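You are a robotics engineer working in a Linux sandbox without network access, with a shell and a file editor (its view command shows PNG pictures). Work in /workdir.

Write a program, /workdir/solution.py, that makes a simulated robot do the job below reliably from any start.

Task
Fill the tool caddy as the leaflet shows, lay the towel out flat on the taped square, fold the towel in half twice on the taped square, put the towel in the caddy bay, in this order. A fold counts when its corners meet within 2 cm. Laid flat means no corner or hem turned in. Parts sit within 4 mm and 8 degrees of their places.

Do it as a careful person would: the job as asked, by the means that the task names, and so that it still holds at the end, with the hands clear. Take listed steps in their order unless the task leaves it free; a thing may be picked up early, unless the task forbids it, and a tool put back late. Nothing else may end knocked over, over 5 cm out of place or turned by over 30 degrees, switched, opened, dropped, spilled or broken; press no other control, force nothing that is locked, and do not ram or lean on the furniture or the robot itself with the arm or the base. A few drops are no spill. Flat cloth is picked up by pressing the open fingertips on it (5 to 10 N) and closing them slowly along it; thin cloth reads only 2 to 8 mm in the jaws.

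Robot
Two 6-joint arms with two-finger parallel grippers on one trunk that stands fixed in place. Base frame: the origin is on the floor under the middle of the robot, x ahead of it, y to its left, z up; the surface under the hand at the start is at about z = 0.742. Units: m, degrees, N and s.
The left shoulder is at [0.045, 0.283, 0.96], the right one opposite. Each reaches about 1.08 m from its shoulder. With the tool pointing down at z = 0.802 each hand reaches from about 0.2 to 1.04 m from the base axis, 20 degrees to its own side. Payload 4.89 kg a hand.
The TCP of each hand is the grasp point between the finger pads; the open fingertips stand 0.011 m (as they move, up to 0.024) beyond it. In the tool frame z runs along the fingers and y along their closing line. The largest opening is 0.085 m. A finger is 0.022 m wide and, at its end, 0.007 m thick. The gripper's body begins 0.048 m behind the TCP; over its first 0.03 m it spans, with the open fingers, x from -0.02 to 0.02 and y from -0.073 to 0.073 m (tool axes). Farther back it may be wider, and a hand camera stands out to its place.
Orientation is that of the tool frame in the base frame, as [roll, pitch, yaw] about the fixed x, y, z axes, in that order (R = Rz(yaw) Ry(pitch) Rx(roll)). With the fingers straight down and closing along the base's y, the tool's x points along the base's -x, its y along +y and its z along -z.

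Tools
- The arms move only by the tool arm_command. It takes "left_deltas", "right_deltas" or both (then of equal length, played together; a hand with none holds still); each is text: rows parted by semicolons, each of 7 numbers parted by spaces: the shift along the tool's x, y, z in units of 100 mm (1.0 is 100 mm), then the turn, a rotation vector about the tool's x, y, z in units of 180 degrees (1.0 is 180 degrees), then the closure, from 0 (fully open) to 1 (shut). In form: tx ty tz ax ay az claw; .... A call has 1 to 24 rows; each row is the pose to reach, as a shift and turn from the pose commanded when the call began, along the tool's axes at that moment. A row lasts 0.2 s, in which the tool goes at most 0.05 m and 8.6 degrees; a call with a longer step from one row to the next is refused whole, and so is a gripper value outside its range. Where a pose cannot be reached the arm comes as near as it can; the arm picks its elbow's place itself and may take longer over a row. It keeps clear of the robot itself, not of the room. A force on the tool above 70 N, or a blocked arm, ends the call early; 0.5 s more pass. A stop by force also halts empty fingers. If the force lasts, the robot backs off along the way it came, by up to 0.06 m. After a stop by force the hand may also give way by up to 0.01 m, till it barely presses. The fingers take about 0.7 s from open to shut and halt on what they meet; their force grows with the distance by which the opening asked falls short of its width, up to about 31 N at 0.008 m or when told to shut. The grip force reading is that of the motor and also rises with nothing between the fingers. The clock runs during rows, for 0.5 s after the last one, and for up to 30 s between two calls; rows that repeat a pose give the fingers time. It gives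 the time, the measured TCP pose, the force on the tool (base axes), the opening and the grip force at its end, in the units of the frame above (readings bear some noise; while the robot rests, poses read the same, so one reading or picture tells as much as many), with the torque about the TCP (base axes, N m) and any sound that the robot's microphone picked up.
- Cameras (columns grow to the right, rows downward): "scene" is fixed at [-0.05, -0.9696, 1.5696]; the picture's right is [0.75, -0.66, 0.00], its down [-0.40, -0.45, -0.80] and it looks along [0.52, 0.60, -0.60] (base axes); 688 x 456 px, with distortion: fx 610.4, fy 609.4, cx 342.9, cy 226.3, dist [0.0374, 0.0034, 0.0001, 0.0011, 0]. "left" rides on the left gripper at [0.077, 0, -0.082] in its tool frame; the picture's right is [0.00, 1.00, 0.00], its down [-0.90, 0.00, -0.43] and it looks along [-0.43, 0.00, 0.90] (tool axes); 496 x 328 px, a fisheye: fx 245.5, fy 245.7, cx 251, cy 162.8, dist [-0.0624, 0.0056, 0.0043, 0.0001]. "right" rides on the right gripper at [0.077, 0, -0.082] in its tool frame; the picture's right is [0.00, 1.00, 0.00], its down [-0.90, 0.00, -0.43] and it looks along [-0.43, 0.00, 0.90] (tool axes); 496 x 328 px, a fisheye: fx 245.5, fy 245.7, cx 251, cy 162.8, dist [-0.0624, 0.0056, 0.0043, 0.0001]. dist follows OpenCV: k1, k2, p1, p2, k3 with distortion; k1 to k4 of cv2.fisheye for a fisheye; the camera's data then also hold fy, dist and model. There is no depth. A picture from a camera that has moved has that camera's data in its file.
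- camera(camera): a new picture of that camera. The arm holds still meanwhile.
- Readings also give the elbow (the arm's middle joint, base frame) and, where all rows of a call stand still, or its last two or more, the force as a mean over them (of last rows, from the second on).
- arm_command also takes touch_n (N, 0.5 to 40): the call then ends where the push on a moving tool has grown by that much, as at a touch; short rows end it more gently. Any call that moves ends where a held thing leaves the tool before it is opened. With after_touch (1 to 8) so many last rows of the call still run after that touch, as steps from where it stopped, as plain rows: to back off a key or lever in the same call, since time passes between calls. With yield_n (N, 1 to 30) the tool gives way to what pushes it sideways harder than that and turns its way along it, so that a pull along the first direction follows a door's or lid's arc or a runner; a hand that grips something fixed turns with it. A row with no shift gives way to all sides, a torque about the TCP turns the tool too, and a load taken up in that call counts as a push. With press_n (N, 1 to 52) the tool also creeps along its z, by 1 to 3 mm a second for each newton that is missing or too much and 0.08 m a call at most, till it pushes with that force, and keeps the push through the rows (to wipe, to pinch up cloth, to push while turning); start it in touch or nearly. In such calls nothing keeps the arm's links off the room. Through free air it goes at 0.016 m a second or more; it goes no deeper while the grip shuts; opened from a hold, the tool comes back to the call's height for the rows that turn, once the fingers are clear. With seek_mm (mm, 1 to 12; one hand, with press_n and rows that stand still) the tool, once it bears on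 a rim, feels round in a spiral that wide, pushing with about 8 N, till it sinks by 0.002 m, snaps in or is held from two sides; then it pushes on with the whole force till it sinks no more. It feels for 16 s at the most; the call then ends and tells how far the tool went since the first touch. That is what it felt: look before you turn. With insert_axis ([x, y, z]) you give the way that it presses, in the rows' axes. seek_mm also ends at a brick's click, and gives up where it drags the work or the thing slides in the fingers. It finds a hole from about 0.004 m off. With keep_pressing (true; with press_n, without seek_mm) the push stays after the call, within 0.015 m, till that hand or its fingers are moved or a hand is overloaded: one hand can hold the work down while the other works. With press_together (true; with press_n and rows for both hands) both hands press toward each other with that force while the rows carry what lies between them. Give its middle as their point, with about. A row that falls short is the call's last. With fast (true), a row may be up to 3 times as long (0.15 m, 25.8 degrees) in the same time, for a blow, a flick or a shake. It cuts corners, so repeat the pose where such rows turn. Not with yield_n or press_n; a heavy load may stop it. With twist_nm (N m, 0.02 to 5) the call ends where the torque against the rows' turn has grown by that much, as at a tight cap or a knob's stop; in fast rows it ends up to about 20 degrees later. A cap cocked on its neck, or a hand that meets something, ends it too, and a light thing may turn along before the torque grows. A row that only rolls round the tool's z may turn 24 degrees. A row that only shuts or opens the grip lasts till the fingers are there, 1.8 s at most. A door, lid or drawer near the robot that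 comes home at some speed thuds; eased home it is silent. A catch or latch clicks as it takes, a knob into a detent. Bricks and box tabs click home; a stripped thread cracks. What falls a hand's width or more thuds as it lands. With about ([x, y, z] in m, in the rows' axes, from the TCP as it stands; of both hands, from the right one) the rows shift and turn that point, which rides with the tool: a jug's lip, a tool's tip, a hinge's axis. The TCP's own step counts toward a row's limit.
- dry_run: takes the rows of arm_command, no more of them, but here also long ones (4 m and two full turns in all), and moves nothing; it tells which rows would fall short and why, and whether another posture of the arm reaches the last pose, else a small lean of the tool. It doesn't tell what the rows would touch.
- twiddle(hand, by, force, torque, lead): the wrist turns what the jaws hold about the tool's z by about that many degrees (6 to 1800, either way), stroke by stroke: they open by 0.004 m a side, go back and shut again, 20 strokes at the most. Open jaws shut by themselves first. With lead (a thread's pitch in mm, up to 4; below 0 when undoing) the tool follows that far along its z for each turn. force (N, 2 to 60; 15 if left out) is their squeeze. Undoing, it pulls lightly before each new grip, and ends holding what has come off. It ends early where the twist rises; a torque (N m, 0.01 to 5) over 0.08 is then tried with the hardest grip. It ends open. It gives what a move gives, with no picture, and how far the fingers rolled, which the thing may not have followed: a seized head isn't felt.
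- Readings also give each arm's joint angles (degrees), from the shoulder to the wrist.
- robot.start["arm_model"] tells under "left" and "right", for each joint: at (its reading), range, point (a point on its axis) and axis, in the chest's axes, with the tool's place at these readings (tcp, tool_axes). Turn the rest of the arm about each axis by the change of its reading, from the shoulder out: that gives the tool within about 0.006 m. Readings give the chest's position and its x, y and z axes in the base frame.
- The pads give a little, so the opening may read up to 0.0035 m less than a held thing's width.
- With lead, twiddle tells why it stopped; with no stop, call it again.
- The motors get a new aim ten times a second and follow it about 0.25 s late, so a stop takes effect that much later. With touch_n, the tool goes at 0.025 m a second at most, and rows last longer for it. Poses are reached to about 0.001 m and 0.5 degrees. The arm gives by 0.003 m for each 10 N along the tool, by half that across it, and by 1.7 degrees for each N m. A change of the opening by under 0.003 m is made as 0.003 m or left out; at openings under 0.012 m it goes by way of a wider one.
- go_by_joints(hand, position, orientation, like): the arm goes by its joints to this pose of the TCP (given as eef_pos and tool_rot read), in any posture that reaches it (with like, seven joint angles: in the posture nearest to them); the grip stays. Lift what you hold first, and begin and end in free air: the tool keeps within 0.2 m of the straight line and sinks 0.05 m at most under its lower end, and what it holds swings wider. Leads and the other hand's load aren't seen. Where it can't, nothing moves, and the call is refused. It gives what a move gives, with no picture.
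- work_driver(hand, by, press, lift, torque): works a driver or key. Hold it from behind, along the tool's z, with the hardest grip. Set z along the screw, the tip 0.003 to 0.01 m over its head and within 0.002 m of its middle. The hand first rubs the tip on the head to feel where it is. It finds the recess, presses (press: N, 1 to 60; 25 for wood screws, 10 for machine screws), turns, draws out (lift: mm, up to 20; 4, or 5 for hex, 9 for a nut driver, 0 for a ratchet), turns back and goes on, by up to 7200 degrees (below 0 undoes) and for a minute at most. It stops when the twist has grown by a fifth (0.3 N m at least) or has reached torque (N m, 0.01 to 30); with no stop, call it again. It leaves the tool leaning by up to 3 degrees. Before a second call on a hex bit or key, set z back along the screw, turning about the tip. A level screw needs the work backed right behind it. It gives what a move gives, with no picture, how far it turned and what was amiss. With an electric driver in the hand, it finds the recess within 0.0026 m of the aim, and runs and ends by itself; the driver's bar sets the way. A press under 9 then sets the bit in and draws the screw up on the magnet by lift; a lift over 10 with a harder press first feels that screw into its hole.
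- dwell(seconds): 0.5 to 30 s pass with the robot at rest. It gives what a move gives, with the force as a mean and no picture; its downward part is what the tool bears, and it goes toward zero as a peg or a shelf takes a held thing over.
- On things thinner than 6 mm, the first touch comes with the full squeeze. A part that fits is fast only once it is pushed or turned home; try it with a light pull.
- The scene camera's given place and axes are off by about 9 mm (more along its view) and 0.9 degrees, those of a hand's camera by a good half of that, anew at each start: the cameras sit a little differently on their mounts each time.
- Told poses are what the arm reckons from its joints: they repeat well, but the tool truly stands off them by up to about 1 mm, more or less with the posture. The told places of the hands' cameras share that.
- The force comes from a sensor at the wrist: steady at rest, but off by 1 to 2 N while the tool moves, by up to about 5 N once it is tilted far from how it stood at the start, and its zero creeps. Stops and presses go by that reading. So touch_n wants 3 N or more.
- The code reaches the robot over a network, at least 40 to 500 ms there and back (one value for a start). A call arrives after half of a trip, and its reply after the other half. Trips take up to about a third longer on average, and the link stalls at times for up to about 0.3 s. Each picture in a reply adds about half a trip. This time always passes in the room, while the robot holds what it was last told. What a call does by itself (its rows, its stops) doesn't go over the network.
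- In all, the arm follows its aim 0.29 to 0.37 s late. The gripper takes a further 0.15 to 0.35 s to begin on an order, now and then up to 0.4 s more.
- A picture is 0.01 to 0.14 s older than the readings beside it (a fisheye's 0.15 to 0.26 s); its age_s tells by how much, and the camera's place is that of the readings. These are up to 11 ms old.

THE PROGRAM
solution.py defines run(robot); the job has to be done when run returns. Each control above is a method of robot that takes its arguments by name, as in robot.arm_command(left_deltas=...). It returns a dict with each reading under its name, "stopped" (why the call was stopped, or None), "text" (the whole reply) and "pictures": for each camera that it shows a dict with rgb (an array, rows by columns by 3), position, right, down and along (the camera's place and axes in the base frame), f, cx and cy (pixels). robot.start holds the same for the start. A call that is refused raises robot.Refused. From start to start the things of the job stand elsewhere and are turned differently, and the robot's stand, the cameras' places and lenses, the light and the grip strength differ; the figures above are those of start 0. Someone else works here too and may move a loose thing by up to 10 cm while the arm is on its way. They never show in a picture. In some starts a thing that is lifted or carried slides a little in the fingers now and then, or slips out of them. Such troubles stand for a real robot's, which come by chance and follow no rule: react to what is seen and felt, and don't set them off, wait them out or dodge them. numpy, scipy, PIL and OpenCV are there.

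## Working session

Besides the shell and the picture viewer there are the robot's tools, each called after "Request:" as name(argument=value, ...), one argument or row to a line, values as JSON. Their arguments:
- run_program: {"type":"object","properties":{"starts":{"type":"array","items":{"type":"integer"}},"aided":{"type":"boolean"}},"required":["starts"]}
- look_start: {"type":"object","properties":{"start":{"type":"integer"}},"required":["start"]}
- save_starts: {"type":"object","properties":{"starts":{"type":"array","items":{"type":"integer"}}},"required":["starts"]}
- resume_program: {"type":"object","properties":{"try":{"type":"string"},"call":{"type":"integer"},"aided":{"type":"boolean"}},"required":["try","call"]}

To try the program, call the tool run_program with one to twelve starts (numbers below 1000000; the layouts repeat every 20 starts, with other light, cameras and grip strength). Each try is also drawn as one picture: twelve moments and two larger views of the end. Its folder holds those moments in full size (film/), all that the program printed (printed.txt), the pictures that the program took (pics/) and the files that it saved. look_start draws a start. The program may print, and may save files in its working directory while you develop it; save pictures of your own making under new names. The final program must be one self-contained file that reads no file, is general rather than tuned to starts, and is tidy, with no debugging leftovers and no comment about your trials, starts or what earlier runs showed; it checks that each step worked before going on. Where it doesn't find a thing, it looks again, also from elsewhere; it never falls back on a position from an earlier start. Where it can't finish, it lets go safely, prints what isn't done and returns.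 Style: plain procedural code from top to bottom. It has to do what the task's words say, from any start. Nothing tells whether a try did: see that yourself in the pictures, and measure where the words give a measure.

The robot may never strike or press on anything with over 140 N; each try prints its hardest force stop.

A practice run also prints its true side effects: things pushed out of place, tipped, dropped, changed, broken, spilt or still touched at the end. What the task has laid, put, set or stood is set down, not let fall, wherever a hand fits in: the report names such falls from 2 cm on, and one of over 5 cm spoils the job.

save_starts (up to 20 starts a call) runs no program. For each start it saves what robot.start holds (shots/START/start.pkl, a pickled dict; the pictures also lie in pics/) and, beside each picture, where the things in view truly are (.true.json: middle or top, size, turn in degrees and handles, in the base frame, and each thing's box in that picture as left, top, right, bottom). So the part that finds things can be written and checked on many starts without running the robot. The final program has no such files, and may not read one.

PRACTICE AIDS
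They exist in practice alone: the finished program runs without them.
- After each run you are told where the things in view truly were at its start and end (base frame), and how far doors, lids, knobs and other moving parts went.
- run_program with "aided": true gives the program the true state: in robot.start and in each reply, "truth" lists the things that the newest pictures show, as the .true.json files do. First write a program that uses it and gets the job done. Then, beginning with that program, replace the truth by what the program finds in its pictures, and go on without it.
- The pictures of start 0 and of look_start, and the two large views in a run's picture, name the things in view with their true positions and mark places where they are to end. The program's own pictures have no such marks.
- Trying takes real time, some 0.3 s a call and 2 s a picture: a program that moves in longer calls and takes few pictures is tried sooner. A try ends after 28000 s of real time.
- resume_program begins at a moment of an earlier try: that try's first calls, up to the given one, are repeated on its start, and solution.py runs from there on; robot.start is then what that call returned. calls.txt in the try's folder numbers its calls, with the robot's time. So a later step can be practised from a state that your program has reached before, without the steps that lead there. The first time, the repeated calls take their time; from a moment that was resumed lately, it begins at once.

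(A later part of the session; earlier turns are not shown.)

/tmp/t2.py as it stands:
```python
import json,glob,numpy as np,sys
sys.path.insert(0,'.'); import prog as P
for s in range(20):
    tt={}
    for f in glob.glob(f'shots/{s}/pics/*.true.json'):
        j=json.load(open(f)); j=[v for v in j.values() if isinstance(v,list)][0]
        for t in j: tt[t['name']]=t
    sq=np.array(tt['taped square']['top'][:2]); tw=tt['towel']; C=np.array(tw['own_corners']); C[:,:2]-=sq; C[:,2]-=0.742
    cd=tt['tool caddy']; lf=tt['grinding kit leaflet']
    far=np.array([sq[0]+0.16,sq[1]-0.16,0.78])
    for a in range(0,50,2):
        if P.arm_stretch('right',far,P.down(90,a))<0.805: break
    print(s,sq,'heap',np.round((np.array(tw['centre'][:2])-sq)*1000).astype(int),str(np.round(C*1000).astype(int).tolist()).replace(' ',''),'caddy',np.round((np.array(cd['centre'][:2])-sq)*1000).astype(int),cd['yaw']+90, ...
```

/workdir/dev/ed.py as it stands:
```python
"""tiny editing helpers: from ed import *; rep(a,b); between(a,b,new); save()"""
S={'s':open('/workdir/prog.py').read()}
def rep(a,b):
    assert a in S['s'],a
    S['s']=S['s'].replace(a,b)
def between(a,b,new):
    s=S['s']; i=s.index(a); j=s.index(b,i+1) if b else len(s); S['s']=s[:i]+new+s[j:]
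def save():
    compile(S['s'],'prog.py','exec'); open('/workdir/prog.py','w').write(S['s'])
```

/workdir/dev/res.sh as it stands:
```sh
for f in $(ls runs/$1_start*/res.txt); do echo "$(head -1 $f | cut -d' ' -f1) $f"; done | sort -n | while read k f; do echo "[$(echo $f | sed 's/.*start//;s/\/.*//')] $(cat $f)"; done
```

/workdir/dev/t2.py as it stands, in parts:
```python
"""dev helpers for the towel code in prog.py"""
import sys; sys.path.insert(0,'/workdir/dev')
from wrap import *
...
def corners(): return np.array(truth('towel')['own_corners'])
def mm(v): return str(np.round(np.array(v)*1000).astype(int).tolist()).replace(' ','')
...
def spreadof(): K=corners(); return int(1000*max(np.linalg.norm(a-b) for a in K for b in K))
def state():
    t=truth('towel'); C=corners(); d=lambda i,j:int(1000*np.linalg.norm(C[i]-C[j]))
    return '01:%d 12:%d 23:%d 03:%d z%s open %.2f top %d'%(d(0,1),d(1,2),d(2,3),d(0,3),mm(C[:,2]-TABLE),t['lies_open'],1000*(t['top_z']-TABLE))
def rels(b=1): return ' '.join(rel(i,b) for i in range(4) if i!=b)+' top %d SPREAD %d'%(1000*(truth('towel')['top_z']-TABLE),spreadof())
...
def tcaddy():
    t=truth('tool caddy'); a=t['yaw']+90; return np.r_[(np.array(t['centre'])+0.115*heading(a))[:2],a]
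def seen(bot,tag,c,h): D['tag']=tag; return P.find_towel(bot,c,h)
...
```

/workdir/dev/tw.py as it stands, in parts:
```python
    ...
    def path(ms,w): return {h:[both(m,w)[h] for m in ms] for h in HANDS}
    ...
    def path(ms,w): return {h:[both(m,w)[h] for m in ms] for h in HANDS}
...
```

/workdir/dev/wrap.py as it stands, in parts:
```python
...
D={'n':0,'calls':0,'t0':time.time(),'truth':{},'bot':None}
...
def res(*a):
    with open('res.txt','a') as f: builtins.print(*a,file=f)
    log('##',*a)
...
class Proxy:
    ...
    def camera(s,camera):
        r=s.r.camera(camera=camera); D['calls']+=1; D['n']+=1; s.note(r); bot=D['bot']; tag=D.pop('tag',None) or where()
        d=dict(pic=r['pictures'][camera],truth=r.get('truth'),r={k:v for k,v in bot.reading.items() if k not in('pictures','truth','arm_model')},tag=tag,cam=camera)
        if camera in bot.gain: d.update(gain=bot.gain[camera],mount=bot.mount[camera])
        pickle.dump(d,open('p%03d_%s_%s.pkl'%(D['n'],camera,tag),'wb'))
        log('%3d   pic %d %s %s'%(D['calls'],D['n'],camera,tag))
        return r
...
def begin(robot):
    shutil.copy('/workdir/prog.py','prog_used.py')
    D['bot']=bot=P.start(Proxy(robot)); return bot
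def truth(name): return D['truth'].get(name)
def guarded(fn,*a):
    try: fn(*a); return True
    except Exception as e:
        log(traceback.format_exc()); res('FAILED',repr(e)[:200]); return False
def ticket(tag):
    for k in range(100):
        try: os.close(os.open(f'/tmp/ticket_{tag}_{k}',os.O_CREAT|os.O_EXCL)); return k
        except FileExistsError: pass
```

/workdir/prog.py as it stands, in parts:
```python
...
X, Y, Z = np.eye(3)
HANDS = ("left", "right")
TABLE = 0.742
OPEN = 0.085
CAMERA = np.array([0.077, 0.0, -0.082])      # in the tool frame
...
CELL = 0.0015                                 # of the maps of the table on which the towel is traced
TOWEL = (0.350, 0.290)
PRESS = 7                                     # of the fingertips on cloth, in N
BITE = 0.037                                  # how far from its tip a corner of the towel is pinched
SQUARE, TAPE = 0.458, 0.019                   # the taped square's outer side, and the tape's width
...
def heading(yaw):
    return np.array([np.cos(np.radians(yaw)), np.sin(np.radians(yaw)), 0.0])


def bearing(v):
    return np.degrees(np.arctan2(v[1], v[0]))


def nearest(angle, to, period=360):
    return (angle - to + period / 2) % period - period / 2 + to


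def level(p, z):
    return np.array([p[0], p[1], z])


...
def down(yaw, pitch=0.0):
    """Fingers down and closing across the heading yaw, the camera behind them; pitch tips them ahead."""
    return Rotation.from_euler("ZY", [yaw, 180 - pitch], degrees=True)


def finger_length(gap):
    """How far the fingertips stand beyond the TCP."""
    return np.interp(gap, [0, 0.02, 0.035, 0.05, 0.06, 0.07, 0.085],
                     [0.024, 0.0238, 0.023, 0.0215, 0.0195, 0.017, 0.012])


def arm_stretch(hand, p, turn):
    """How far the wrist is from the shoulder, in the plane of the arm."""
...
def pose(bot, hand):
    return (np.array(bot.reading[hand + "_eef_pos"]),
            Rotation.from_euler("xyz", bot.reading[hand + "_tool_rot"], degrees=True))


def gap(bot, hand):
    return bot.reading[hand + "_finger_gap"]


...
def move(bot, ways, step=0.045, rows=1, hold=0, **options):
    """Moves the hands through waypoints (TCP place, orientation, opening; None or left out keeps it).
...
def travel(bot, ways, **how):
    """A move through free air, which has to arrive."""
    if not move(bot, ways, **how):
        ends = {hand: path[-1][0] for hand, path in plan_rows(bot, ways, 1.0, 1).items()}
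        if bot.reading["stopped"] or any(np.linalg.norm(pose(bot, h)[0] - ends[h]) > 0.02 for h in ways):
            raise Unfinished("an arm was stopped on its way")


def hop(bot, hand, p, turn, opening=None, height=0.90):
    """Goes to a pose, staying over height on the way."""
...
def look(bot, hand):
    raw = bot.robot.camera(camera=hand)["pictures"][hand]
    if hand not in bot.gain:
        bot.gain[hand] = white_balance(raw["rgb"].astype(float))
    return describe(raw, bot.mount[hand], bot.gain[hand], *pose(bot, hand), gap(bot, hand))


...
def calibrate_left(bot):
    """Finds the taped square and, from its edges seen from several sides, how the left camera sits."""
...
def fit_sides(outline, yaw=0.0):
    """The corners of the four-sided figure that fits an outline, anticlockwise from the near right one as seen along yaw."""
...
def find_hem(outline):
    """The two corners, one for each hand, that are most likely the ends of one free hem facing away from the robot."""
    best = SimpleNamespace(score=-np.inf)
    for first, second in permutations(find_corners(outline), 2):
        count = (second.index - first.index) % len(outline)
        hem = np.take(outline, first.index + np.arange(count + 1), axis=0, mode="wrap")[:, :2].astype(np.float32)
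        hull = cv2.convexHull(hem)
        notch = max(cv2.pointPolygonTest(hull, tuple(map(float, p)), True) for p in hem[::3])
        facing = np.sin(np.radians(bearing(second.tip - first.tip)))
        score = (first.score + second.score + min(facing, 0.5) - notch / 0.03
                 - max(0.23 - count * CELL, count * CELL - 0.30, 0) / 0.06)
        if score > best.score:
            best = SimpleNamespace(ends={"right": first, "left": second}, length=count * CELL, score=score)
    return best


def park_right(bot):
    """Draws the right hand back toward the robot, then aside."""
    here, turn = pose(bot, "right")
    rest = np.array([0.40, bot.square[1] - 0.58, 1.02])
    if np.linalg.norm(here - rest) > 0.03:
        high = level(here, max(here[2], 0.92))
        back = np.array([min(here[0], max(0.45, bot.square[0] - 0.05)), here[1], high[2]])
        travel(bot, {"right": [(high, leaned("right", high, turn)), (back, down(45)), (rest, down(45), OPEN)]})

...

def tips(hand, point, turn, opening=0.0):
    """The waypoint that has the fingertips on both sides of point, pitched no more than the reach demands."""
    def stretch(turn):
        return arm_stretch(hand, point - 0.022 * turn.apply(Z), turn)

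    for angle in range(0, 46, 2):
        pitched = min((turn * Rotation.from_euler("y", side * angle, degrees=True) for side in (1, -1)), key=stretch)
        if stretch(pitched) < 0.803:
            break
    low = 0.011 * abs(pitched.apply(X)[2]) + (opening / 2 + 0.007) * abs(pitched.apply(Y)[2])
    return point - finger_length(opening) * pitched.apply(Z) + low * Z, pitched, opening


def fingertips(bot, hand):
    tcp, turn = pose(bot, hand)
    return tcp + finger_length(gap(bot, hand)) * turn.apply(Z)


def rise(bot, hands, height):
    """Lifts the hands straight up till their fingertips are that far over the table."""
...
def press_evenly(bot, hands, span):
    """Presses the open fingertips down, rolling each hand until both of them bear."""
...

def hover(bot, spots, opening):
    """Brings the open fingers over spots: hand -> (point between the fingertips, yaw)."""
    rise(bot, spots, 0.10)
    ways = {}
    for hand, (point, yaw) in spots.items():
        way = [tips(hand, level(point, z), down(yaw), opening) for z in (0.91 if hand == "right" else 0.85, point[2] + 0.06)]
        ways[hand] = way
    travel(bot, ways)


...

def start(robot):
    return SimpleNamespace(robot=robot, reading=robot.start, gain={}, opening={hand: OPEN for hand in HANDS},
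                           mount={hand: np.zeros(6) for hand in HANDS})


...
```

```bash
cd /workdir; for s in 147 141 158 157 145 154; do echo "== $s"; grep -v "pic\|^##" runs/031_start$s/log.txt | grep "stopped\|reach\|meet\|left the" | cut -c1-520; done; grep -B6 Traceback runs/031_start147/log.txt | cut -c1-330
```

```text
== 147
 27   43.0  116 spread             l [0.597,0.1555,0.8323] F[-0.3,0.4,-0.3] gap 0.0017 g45 | r [0.6616,0.0062,0.8336] F[-0.2,-0.1,0.0] gap 0.0000 g36  ['stopped in row 3 (right hand): the held thing left the tool; the commanded pose is now the measured one']
    raise Unfinished("an arm was stopped on its way")
prog.Unfinished: an arm was stopped on its way
== 141
 26   45.0   97 spread             l [0.5267,0.4684,1.1258] F[-0.7,-2.3,-0.1] gap 0.0020 g17 | r [0.5258,0.2115,1.126] F[-0.2,2.1,-0.1] gap 0.0024 g25 {'touch_n': 3.5} ["stopped in row 7 (left hand): the force on the tool changed by as much as was asked; the commanded pose now lies on the row's line, as far along as the tool got"]
 56  111.7  276 hover              l [0.7044,0.4375,0.8834] F[-0.8,0.1,0.3] gap 0.0693 g0 | r [0.7137,0.2547,0.9453] F[-0.5,1.0,0.2] gap 0.0680 g0  ['right hand out of reach, approached as far as the arm can: row 15 (row 15: joint 3 at its end (1 is at the shoulder); short by 0.036 m and 4.0 degrees)']
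    raise Unfinished("an arm was stopped on its way")
prog.Unfinished: an arm was stopped on its way
== 158
 31   44.2  114 spread             l [0.5248,0.4661,1.126] F[0.3,-2.2,0.7] gap 0.0021 g22 | r [0.5251,0.215,1.1268] F[-0.7,1.7,0.6] gap 0.0023 g23 {'touch_n': 3.5} ["stopped in row 6 (left hand): the force on the tool changed by as much as was asked; the commanded pose now lies on the row's line, as far along as the tool got"]
 45   74.7  185 under              l [0.5526,0.4518,0.8841] F[-0.9,0.2,-0.3] gap 0.0021 g23 | r [0.5541,0.2026,0.8822] F[0.1,-0.4,-0.1] gap 0.0000 g14  ['stopped in row 4 (right hand): the held thing left the tool; the commanded pose is now the measured one']
 70  108.4  288 find_towel         l [0.93,0.5714,1.0107] F[-0.2,0.5,0.6] gap 0.0853 g0  ['left hand out of reach, approached as far as the arm can: row 2 (row 2: joint 3 at its end (1 is at the shoulder); short by 0.031 m and 4.0 degrees)']
    raise Unfinished("an arm was stopped on its way")
prog.Unfinished: an arm was stopped on its way
== 157
 27   41.4  100 spread             l [0.575,0.4192,1.1254] F[-0.3,-0.5,-0.4] gap 0.0020 g7 | r [0.5748,0.1613,1.1272] F[0.0,0.5,-0.1] gap 0.0023 g21 {'touch_n': 3.5} ["stopped in row 6 (right hand): the force on the tool changed by as much as was asked; the commanded pose now lies on the row's line, as far along as the tool got"]
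 69  125.9  354 under              l [0.6212,0.346,0.9836] F[1.2,-3.2,-1.5] gap 0.0032 g21 | r [0.6987,0.2244,0.9611] F[-1.0,3.3,1.0] gap 0.0107 g19  ['right hand out of reach, approached as far as the arm can: row 8 (row 8: joint 3 at its end (1 is at the shoulder); short by 0.026 m and 6.0 degrees)']
 72  130.1  372 under              l [0.7068,0.3454,0.9063] F[2.0,-5.3,0.7] gap 0.0032 g20 | r [0.7626,0.2109,0.9096] F[-1.5,4.9,0.1] gap 0.0113 g19  ['right hand out of reach, approached as far as the arm can: row 15 (row 15: joint 3 at its end (1 is at the shoulder); short by 0.007 m and 1.0 degrees)']
== 145
 29   44.0  107 spread             l [0.5257,0.3667,1.1258] F[-0.1,-1.8,0.0] gap 0.0020 g36 | r [0.5264,0.1147,1.1262] F[-1.2,1.2,0.0] gap 0.0024 g36 {'touch_n': 3.5} ["stopped in row 6 (left hand): the force on the tool changed by as much as was asked; the commanded pose now lies on the row's line, as far along as the tool got"]
 66  121.2  338 under              l [0.696,0.3024,1.0616] F[1.3,-4.8,1.0] gap 0.0036 g32 | r [0.7392,0.1858,1.0606] F[-1.8,5.4,-1.4] gap 0.0028 g37  ['right hand out of reach, approached as far as the arm can: row 14 (row 14: joint 3 at its end (1 is at the shoulder); short by 0.012 m and 1.0 degrees)']
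 69  122.5  348 under              l [0.7041,0.3057,1.0464] F[1.3,-6.0,1.3] gap 0.0036 g32 | r [0.7441,0.1873,1.0519] F[-1.0,6.4,-1.2] gap 0.0028 g37  ['right hand out of reach, approached as far as the arm can: row 1 (row 1: joint 3 at its end (1 is at the shoulder); short by 0.011 m and 1.0 degrees)']
== 154
 27   40.3  105 spread             l [0.5241,0.3948,1.1255] F[-0.1,-0.2,-0.4] gap 0.0000 g23 | r [0.5245,0.0847,1.1255] F[0.3,0.2,-0.1] gap 0.0016 g31 {'touch_n': 3.5} ['stopped in row 10 (left hand): the held thing left the tool; the commanded pose is now the measured one']
 22   33.6   72 press_evenly       l [0.5881,0.1821,0.7621] F[-1.1,-0.2,7.4] T[-0.28,-0.11,-0.03] R[-179.2,0.1,-159.9] gap 0.0575 g2 | r [0.6785,-0.0168,0.764] F[-1.1,-0.7,6.3] T[0.19,0.05,0.02] R[178.2,-0.2,-144.5] gap 0.0568 g1 {'press_n': 7} 
 23   35.1   79 press_evenly       l [0.5881,0.1828,0.7616] F[-1.7,0.3,7.5] T[-0.15,-0.04,-0.04] R[-178.9,0.1,-160.0] gap 0.0575 g2 | r [0.6787,-0.0171,0.7639] F[-0.9,-0.6,7.0] T[-0.02,-0.01,-0.02] R[177.1,-0.1,-144.5] gap 0.0564 g0 {'press_n': 7} 
 24   36.7   85 press_evenly       l [0.5881,0.1828,0.7617] F[-1.5,-0.4,7.7] T[-0.16,-0.04,-0.03] R[-178.9,0.1,-160.0] gap 0.0575 g2 | r [0.6787,-0.0171,0.7639] F[-0.5,-0.5,6.9] T[-0.03,0.05,-0.02] R[177.1,-0.1,-144.5] gap 0.0564 g1 {'press_n': 7} 
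 25   38.2   92 press_evenly       l [0.5881,0.1828,0.7617] F[-1.2,-0.3,5.5] T[-0.15,-0.07,-0.04] R[-178.9,0.1,-160.0] gap 0.0575 g1 | r [0.6787,-0.0171,0.7638] F[-1.0,-0.2,6.9] T[0.21,0.08,0.0] R[177.5,0.1,-144.5] gap 0.0568 g2 {'press_n': 7} 
 26   41.6  109 pinch              l [0.598,0.1563,0.7671] F[-1.1,2.0,6.6] T[-0.1,-0.06,-0.03] R[-178.9,-0.1,-160.1] gap 0.0017 g45 | r [0.6624,0.0053,0.7693] F[0.5,-2.7,7.3] T[0.19,-0.03,0.03] R[177.7,-0.1,-144.4] gap 0.0061 g5 {'press_n': 7} 
 27   43.0  116 spread             l [0.597,0.1555,0.8323] F[-0.3,0.4,-0.3] gap 0.0017 g45 | r [0.6616,0.0062,0.8336] F[-0.2,-0.1,0.0] gap 0.0000 g36  ['stopped in row 3 (right hand): the held thing left the tool; the commanded pose is now the measured one']
Traceback (most recent call last):
```

```bash
cd /workdir; python3 dev/show2.py 0.2 5 300 '031*:once' '031_start148:twice'; bash dev/res.sh 031 | grep "^\[\|there1\|back1" | cut -c1-170 | head -32
```

```text
[149] 0 far 0.033 0.022
  back1  0[19,-183,1] 1[38,110,1] 2[-200,136,149] 3[-200,-130,152] l[-201,115,148] r[-200,-114,147]
  there1 0[35,-184,1] 1[15,109,1] 2[7,101,26] 3[-10,-165,30] l[6,80,25] r[-9,-150,25]
[157] 1 near 0.033 0.022
  back1  0[-199,147,148] 1[-199,-145,148] 2[44,-148,1] 3[10,113,1] l[-199,-123,148] r[-201,125,148]
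  there1 0[-19,124,26] 1[16,-166,25] 2[67,-144,1] 3[-2,119,5] l[12,-145,25] r[-18,102,26]
[153] 2 far 0.04 0.022
  back1  0[29,-156,1] 1[28,136,1] 2[-200,141,140] 3[-198,-136,150] l[-200,122,141] r[-200,-119,140]
  there1 0[36,-156,1] 1[20,134,1] 2[-9,129,25] 3[-7,-148,36] l[-9,110,25] r[-8,-131,25]
[158] 3 near 0.04 0.022
  back1  0[-4,-169,7] 1[-200,-139,138] 2[25,-271,4] 3[-118,-66,1] l[-200,-124,140] r[-200,125,141]
  there1 0[-2,-209,8] 1[0,-304,23] 2[102,-219,-2] 3[-156,-249,1] l[-7,-292,25] r[-149,-88,28]
[154] 4 far 0.047 0.022
[147] 5 near 0.047 0.022
[145] 6 far 0.033 0.035
  back1  0[-51,-153,1] 1[1,105,1] 2[-189,127,164] 3[-198,-119,168] l[-201,104,148] r[-200,-103,148]
  there1 0[-55,-154,1] 1[1,105,1] 2[-16,104,39] 3[-76,-135,46] l[-33,83,25] r[-74,-119,25]
[150] 7 near 0.033 0.035
  back1  0[-194,143,148] 1[-189,-131,151] 2[35,-157,1] 3[24,113,1] l[-199,-111,147] r[-201,110,149]
  there1 0[0,120,23] 1[15,-152,29] 2[51,-158,1] 3[-9,104,12] l[3,-133,25] r[-6,87,24]
[148] 8 far 0.04 0.035
  back1  0[32,-154,1] 1[28,137,1] 2[-197,130,152] 3[-199,-128,137] l[-200,105,140] r[-200,-104,141]
  there1 0[37,-154,1] 1[21,137,1] 2[-6,122,36] 3[-5,-137,21] l[-8,96,25] r[-6,-113,25]
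[159] 9 near 0.04 0.035
  back1  0[-47,-159,3] 1[-189,-141,145] 2[26,-248,1] 3[-127,-48,1] l[-200,-111,139] r[-200,111,141]
  there1 0[-17,-225,3] 1[12,-279,30] 2[94,-196,-1] 3[-160,-256,1] l[-14,-259,25] r[-149,-83,27]
[156] 10 far 0.047 0.035
  back1  0[8,-191,1] 1[38,99,1] 2[-199,132,144] 3[-201,-137,142] l[-200,108,134] r[-201,-108,133]
  there1 0[22,-193,1] 1[17,99,1] 2[-7,88,36] 3[-35,-179,33] l[-11,64,25] r[-32,-148,25]
[141] 11 near 0.047 0.035
  back1  0[-202,144,132] 1[-197,-134,130] 2[19,-146,10] 3[2,126,18] l[-201,-112,134] r[-202,111,134]
  there1 0[-41,130,24] 1[-22,-147,20] 2[31,-145,10] 3[-15,123,18] l[-27,-125,24] r[-40,99,26]
```

View /workdir/v/a.png

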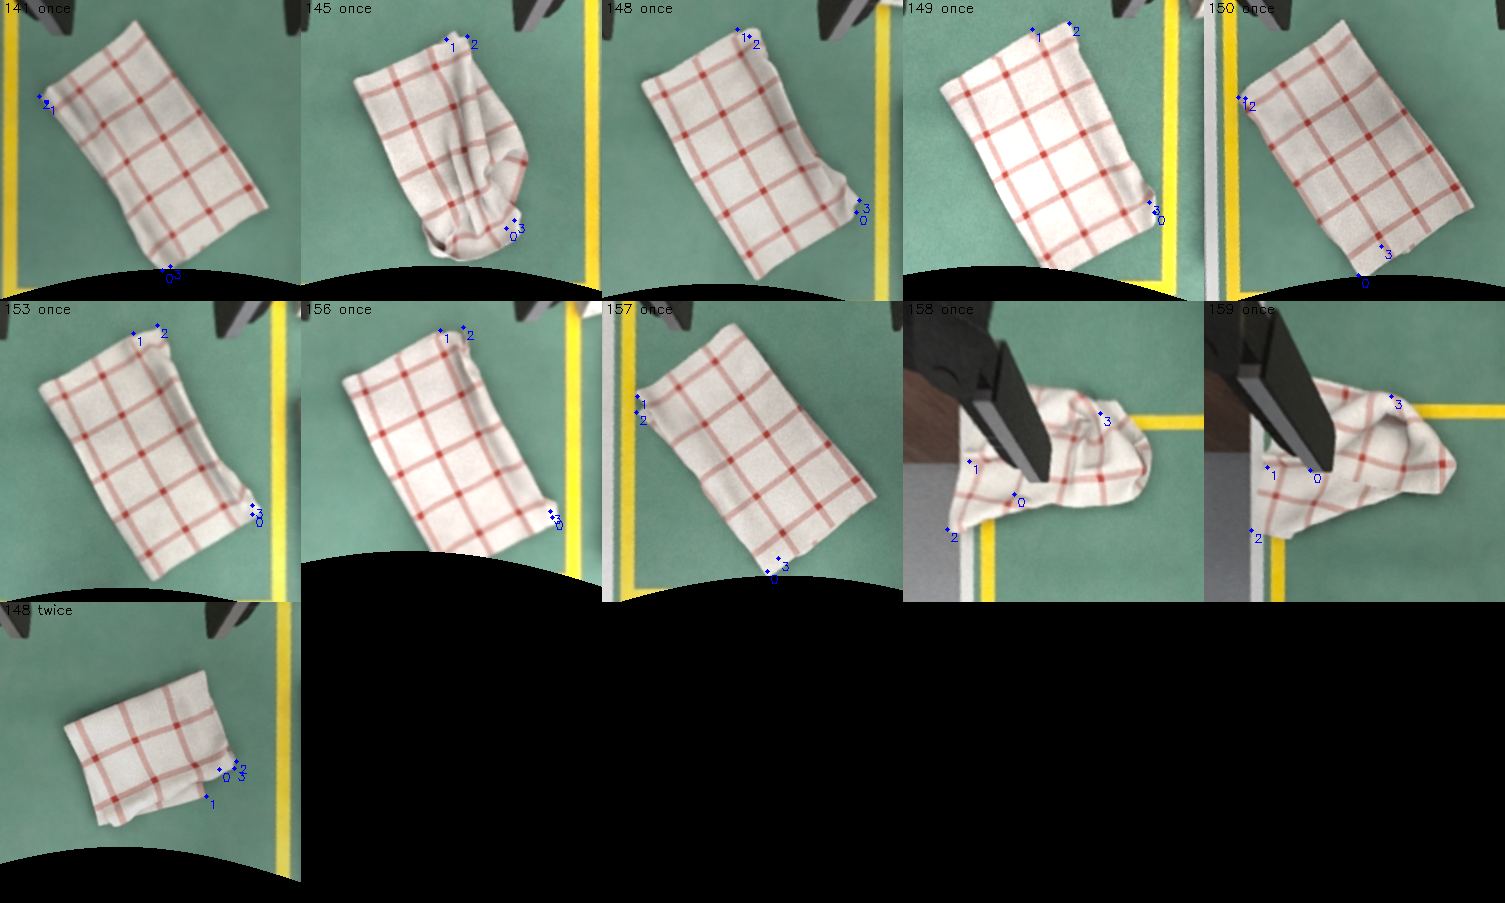

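```bash
cd /workdir
python3 dev/show2.py 0.17 6 260 '031*:heap:-1' '026*:heap:-1'
```

```text
(no output)
```

View /workdir/v/a.png

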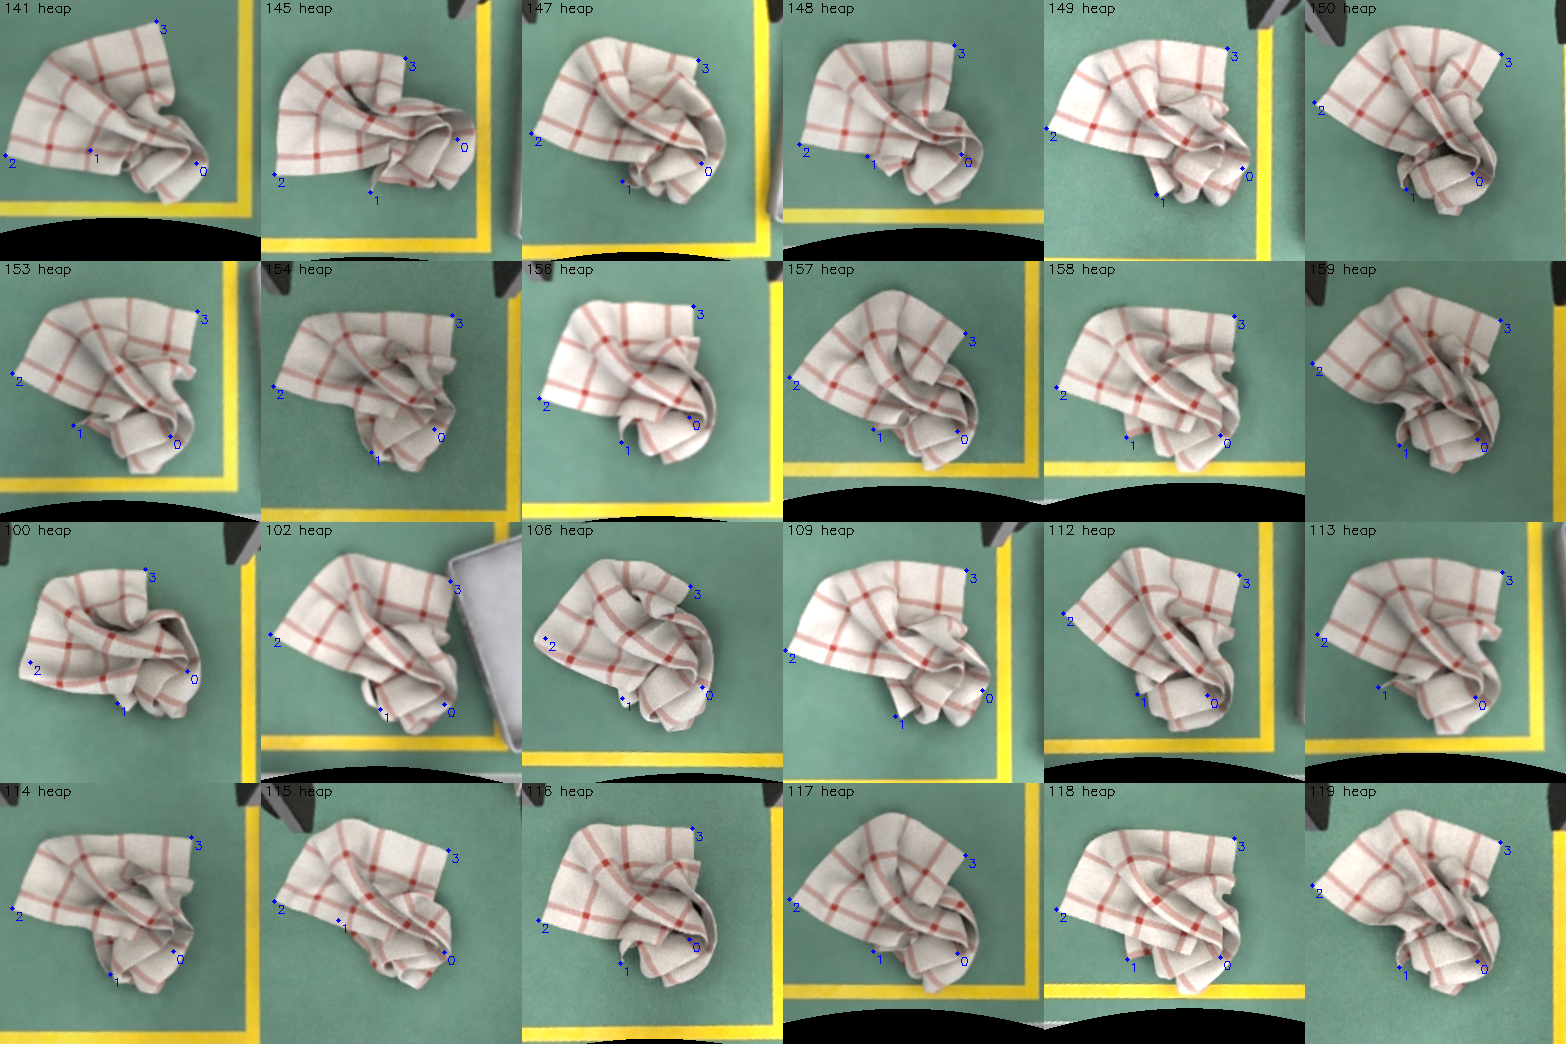

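```bash
cd /workdir; python3 - <<'E'
import sys; sys.path.insert(0,'dev')
from ed import *
rep('BITE = 0.037                                  # how far from its tip a corner of the towel is pinched','BITE = 0.033                                  # how far from its edge the towel is pinched\nINSET = 0.040                                 # and how far from the corner')
rep('''            best = SimpleNamespace(ends={"right": first, "left": second}, length=count * CELL, score=score)
    return best
''','''            best = SimpleNamespace(ends={"right": first, "left": second}, length=count * CELL, score=score)
    return best


def hem_grips(outline, hem, inset):
    """For each hand, the point of the hem that lies inset from its end, and the bearing of the hem's outside there."""
    grips = {}
    for hand, side in SIDES.items():
        stretch = np.take(outline, hem.ends[hand].index - side * int(inset / CELL) + np.arange(-12, 13), axis=0, mode="wrap")
        grips[hand] = level(stretch.mean(axis=0), TABLE), bearing(stretch[13:].mean(axis=0) - stretch[:12].mean(axis=0)) - 90
    return grips
''')
rep('HANDS = ("left", "right")\n','HANDS = ("left", "right")\nSIDES = {"left": 1, "right": -1}\n')
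between('def tips(hand','def fingertips','''def tips(hand, point, yaw, opening=0.0, both=False):
    """The waypoint that has the fingertips on either side of point, leaned no more than the reach demands.

    With both, the hand leans only in the way that keeps both fingertips at one height.
    """
    def stretch(turn):
        return arm_stretch(hand, point - 0.022 * turn.apply(Z), turn)

    axis = heading(yaw + 90) if both else heading(bearing(point - [0.06, 0.42 * SIDES[hand], 0]) + 90)
    for angle in range(46):
        turn = min((Rotation.from_rotvec(side * angle * axis, degrees=True) * down(yaw) for side in (1, -1)), key=stretch)
        if stretch(turn) < 0.80:
            break
    low = 0.011 * abs(turn.apply(X)[2]) + (opening / 2 + 0.007) * abs(turn.apply(Y)[2])
    return point - finger_length(opening) * turn.apply(Z) + low * Z, turn, opening


''')
between('def hover(','def start(robot)','''def pinch_spot(grip, bite):
    """The point between the open fingertips for pinching an edge, and their opening."""
    opening = bite + 0.016
    return grip.point - (bite - opening / 2) * heading(grip.out), opening


def hover(bot, grips, bite):
    """Brings the open fingers over the edge points to be pinched."""
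    rise(bot, grips, 0.10)
    ways = {}
    for hand, grip in grips.items():
        point, opening = pinch_spot(grip, bite)
        ways[hand] = [tips(hand, level(point, 0.90 if hand == "right" else 0.85), grip.yaw, opening),
                      tips(hand, point + 0.05 * Z, grip.yaw, opening, True)]
    travel(bot, ways)


def pinch(bot, grips, bite):
    """Presses the hovering fingers on both sides of an edge and closes them, the one on the cloth keeping its place."""
    ways = {}
    for hand, grip in grips.items():
        point, opening = pinch_spot(grip, bite)
        ways[hand] = [tips(hand, point + z * Z, grip.yaw, opening, True) for z in (0.03, 0.012, 0.005, 0.003)]
    move(bot, ways, hold=3)
    press_evenly(bot, grips, opening + 0.007)
    move(bot, {hand: [(pose(bot, hand)[0] - (opening / 2 - 0.005) * heading(grip.out), None, 0.014)]
               for hand, grip in grips.items()}, rows=6, press_n=PRESS)
    for _ in range(3):
        move(bot, {hand: [(None, None, 0.0)] for hand in grips}, hold=1, press_n=PRESS)
        if min(bot.reading[hand + "_grasp_force"] for hand in grips) > 12:
            break
    return {hand: gap(bot, hand) for hand in grips}


def holds_cloth(bot, hands):
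    return all(bot.opening[hand] == 0 and gap(bot, hand) > 0.0008 for hand in hands)


def hold_poses(grips, stations):
    """Waypoints for two hands that hold one edge. A station is (its middle, the bearing of its outside, their distance)."""
    return {hand: [tips(hand, middle + grip.side * width / 2 * heading(out + 90), grip.yaw + out - grip.out)
                   for middle, out, width in stations] for hand, grip in grips.items()}


def let_go_of_edge(bot, grips, out):
    """Opens the hands just over the table, the finger on the side of the cloth keeping its place."""
    move(bot, {hand: [tips(hand, fingertips(bot, hand) + 0.025 * heading(out), grip.yaw + out - grip.out, 0.05)]
               for hand, grip in grips.items()}, hold=3)
    rise(bot, grips, 0.07)


def spread(bot, outline, hem, middle):
    """Lifts the towel by one hem, pulls that taut and lays the towel out around middle."""
    grips = {hand: SimpleNamespace(point=point, out=out, yaw=out - 90, side=SIDES[hand])
             for hand, (point, out) in hem_grips(outline, hem, INSET).items()}
    hover(bot, grips, BITE)
    pinch(bot, grips, BITE)
    rise(bot, HANDS, 0.07)
    high = np.array([max(middle[0] - 0.11, 0.40), middle[1], TABLE + 0.36])
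    end = level(middle + (TOWEL[0] / 2 - 0.028) * X, TABLE + 0.025)
    move(bot, hold_poses(grips, [(high, 0, hem.length - 2 * INSET - 0.025)]), step=0.04, hold=1)
    move(bot, hold_poses(grips, [(high, 0, TOWEL[0] - 2 * INSET)]), step=0.002, touch_n=3)
    width = np.linalg.norm(fingertips(bot, "left") - fingertips(bot, "right")) - 0.005
    way = high - 0.04 * X, high + 0.02 * X - 0.06 * Z, end - 0.03 * X + 0.025 * Z, end
    move(bot, hold_poses(grips, [(point, 0, width) for point in way]), step=0.03)
    let_go_of_edge(bot, grips, 0)


''')
save()
E
cat > dev/fu.py <<'E'
"""fold experiments"""
import sys; sys.path.insert(0,'/workdir/dev')
from t2 import *
def inframe(v,way): return np.array([v@heading(way),v@heading(way+90),v[2]])
def show(bot,tag,way,origin,cams=('left',),hands=True):
    for c in cams: D['tag']=tag; bot.robot.camera(camera=c)
    res('  %-6s'%tag,' '.join('%d%s'%(i,mm(inframe(k-level(origin,TABLE),way))) for i,k in enumerate(corners())),' '.join(h[0]+mm(inframe(fingertips(bot,h)-level(origin,TABLE),way)) for h in HANDS) if hands else '')
def edge(ends,sign,insets,rightcam):
    """ends: hand -> end of the edge; sign +1: outside at line-90. rightcam +1 outward, -1 inward"""
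    line=bearing(ends['left']-ends['right']); out=line-90*sign
    return {h:SimpleNamespace(point=level(ends[h]-s*insets[h]*heading(line),TABLE),out=out,side=s*sign,yaw=line if h=='right' and rightcam>0 else line-180) for h,s in SIDES.items()}
def grab(bot,G,bite):
    P.hover(bot,G,bite); g=P.pinch(bot,G,bite); return mm(np.array([g[h] for h in G])*10)
def under(bot,G,way,total,depth,F,free,tag,drop=0.025):
    """F: where the free edge's middle is to lie; free(): (middle, outside bearing)"""
    a,b=fingertips(bot,'left'),fingertips(bot,'right'); w=np.linalg.norm(a-b)+0.002; m=level((a+b)/2,TABLE); out=G['left'].out; way=nearest(way,out); F=level(F,TABLE)
    u=heading(way); u0=heading(out); L=total-depth; R=total/2-depth; top=L+0.04
    ok=move(bot,hold_poses(G,[(m-0.01*u0+0.07*Z,out,w),(m-0.35*L*u0+0.85*L*Z,out,w),(F+top*Z,(out+way)/2,w),(F+0.05*u+top*Z,way,w)]),step=0.035,hold=3)
    show(bot,'hang'+tag,way,F,('left','scene'))
    ok&=move(bot,hold_poses(G,[(F+0.035*u+(L+0.005)*Z,way,w),(F-(total/2+0.03)*u+R*Z,way,w)]),step=0.025); show(bot,'back'+tag,way,F,('left','right','scene'))
    E,way2=free(); way2=nearest(way2,way); u2=heading(way2); S=level(E,TABLE)-total/2*u2
    ok&=move(bot,hold_poses(G,[(S+R*np.cos(np.radians(a))*u2+R*np.sin(np.radians(a))*Z,way2,w) for a in np.linspace(90,np.degrees(np.arcsin(drop/R)),6)]),step=0.02); show(bot,'there'+tag,way,F,('left','right'))
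    P.let_go_of_edge(bot,G,way2)
    if not ok: res('  NOT OK')
    return way2
def flip(bot,G,total,depth,tag,drop=0.012,over=0.0):
    a,b=fingertips(bot,'left'),fingertips(bot,'right'); w=np.linalg.norm(a-b)+0.002; m=level((a+b)/2,TABLE); out=G['left'].out; u=heading(out)
    E=(G['left'].point+G['right'].point)/2; S=E-total/2*u; R=total/2-depth
    ok=move(bot,hold_poses(G,[(S+(R+over*(a>90))*np.cos(np.radians(a))*u+(R*0.85*np.sin(np.radians(a))*(a<180)+drop*(a==180))*Z,out,w) for a in np.linspace(0,180,10)[1:]]),step=0.025); show(bot,'there'+tag,out+180,S-total/2*u,('left','scene'))
    move(bot,{h:[(None,None,0.05)] for h in G},hold=1); rise(bot,G,0.07)
    if not ok: res('  NOT OK')
    return out+180
E
cat > solution.py <<'E'
import sys; sys.path.insert(0,'/workdir/dev')
from fu import *
def job(bot):
    k=ticket('l'); sign=(1,1,-1)[k%3]; second=('under','flip')[k//3%2]; P.INSET=(0.035,0.05)[k//6]
    res(k,'far' if sign>0 else 'near',second,P.INSET)
    hop(bot,'right',np.array([0.40,-0.40,1.05]),down(45)); look(bot,'right')
    calibrate_left(bot); sq=level(bot.square,TABLE); bot.caddy=tcaddy(); mid=sq+[-0.02,0.02,0]
    o=seen(bot,'heap',sq-[0.07,0.06,0],0.35); hem=find_hem(o)
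    P.spread(bot,o,hem,mid)
    seen(bot,'flat',mid,0.45); res('lay',state(),mm(corners().mean(axis=0)-mid))
    if truth('towel')['lies_open']<0.93: return
    K=corners(); held,fr=((2,3),(1,0)) if sign>0 else ((1,0),(2,3))
    G=edge({'left':K[held[0]],'right':K[held[1]]},sign,dict(left=P.INSET,right=P.INSET),-1); res('  grab',grab(bot,G,0.033))
    c=sq+[-0.02,0,0]; way=30-90*sign
    def free(): K=corners(); return (K[fr[0]]+K[fr[1]])/2,bearing(K[fr[0]]-K[fr[1]])-90*sign
    way=under(bot,G,way,0.35,0.030,c+0.0875*heading(way),free,'1')
    o=seen(bot,'once',c,0.35); K=corners(); res('  ONCE',mm(inframe(K[held[0]]-K[fr[0]],way)),mm(inframe(K[held[1]]-K[fr[1]],way)),state())
    if max(np.linalg.norm(K[1]-K[2]),np.linalg.norm(K[0]-K[3]))>0.03: return
    line=way+90*sign; Q=fit_sides(o,line)   # near right, far right, far left, near left as seen along line
    s2=1 if sq[0]<0.58 else -1; ends={'left':Q[2],'right':Q[1]} if s2>0 else {'left':Q[3],'right':Q[0]}
    G=edge(ends,s2,dict(left=0.03,right=0.03),1); wd=np.linalg.norm(ends['left']-ends['right']); res('  grab',s2,grab(bot,G,0.036),mm(wd))
    fr=(0,3) if s2>0 else (1,2); way=115-90*s2
    def free():
        K=corners(); return (K[fr[0]]+K[fr[1]])/2+sign*wd/2*heading(115),way
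    if second=='under': under(bot,G,way,0.29,0.033,c+0.05*heading(way),free,'2')
    else: way=flip(bot,G,0.29,0.033,'2')
    seen(bot,'twice',c,0.3); show(bot,'twice',way,corners()[fr[0]],(),False); res('  SPREAD',spreadof(),'top',truth('towel')['top_z'])
def run(robot):
    guarded(job,begin(robot))
E
```

```text
(no output)
```

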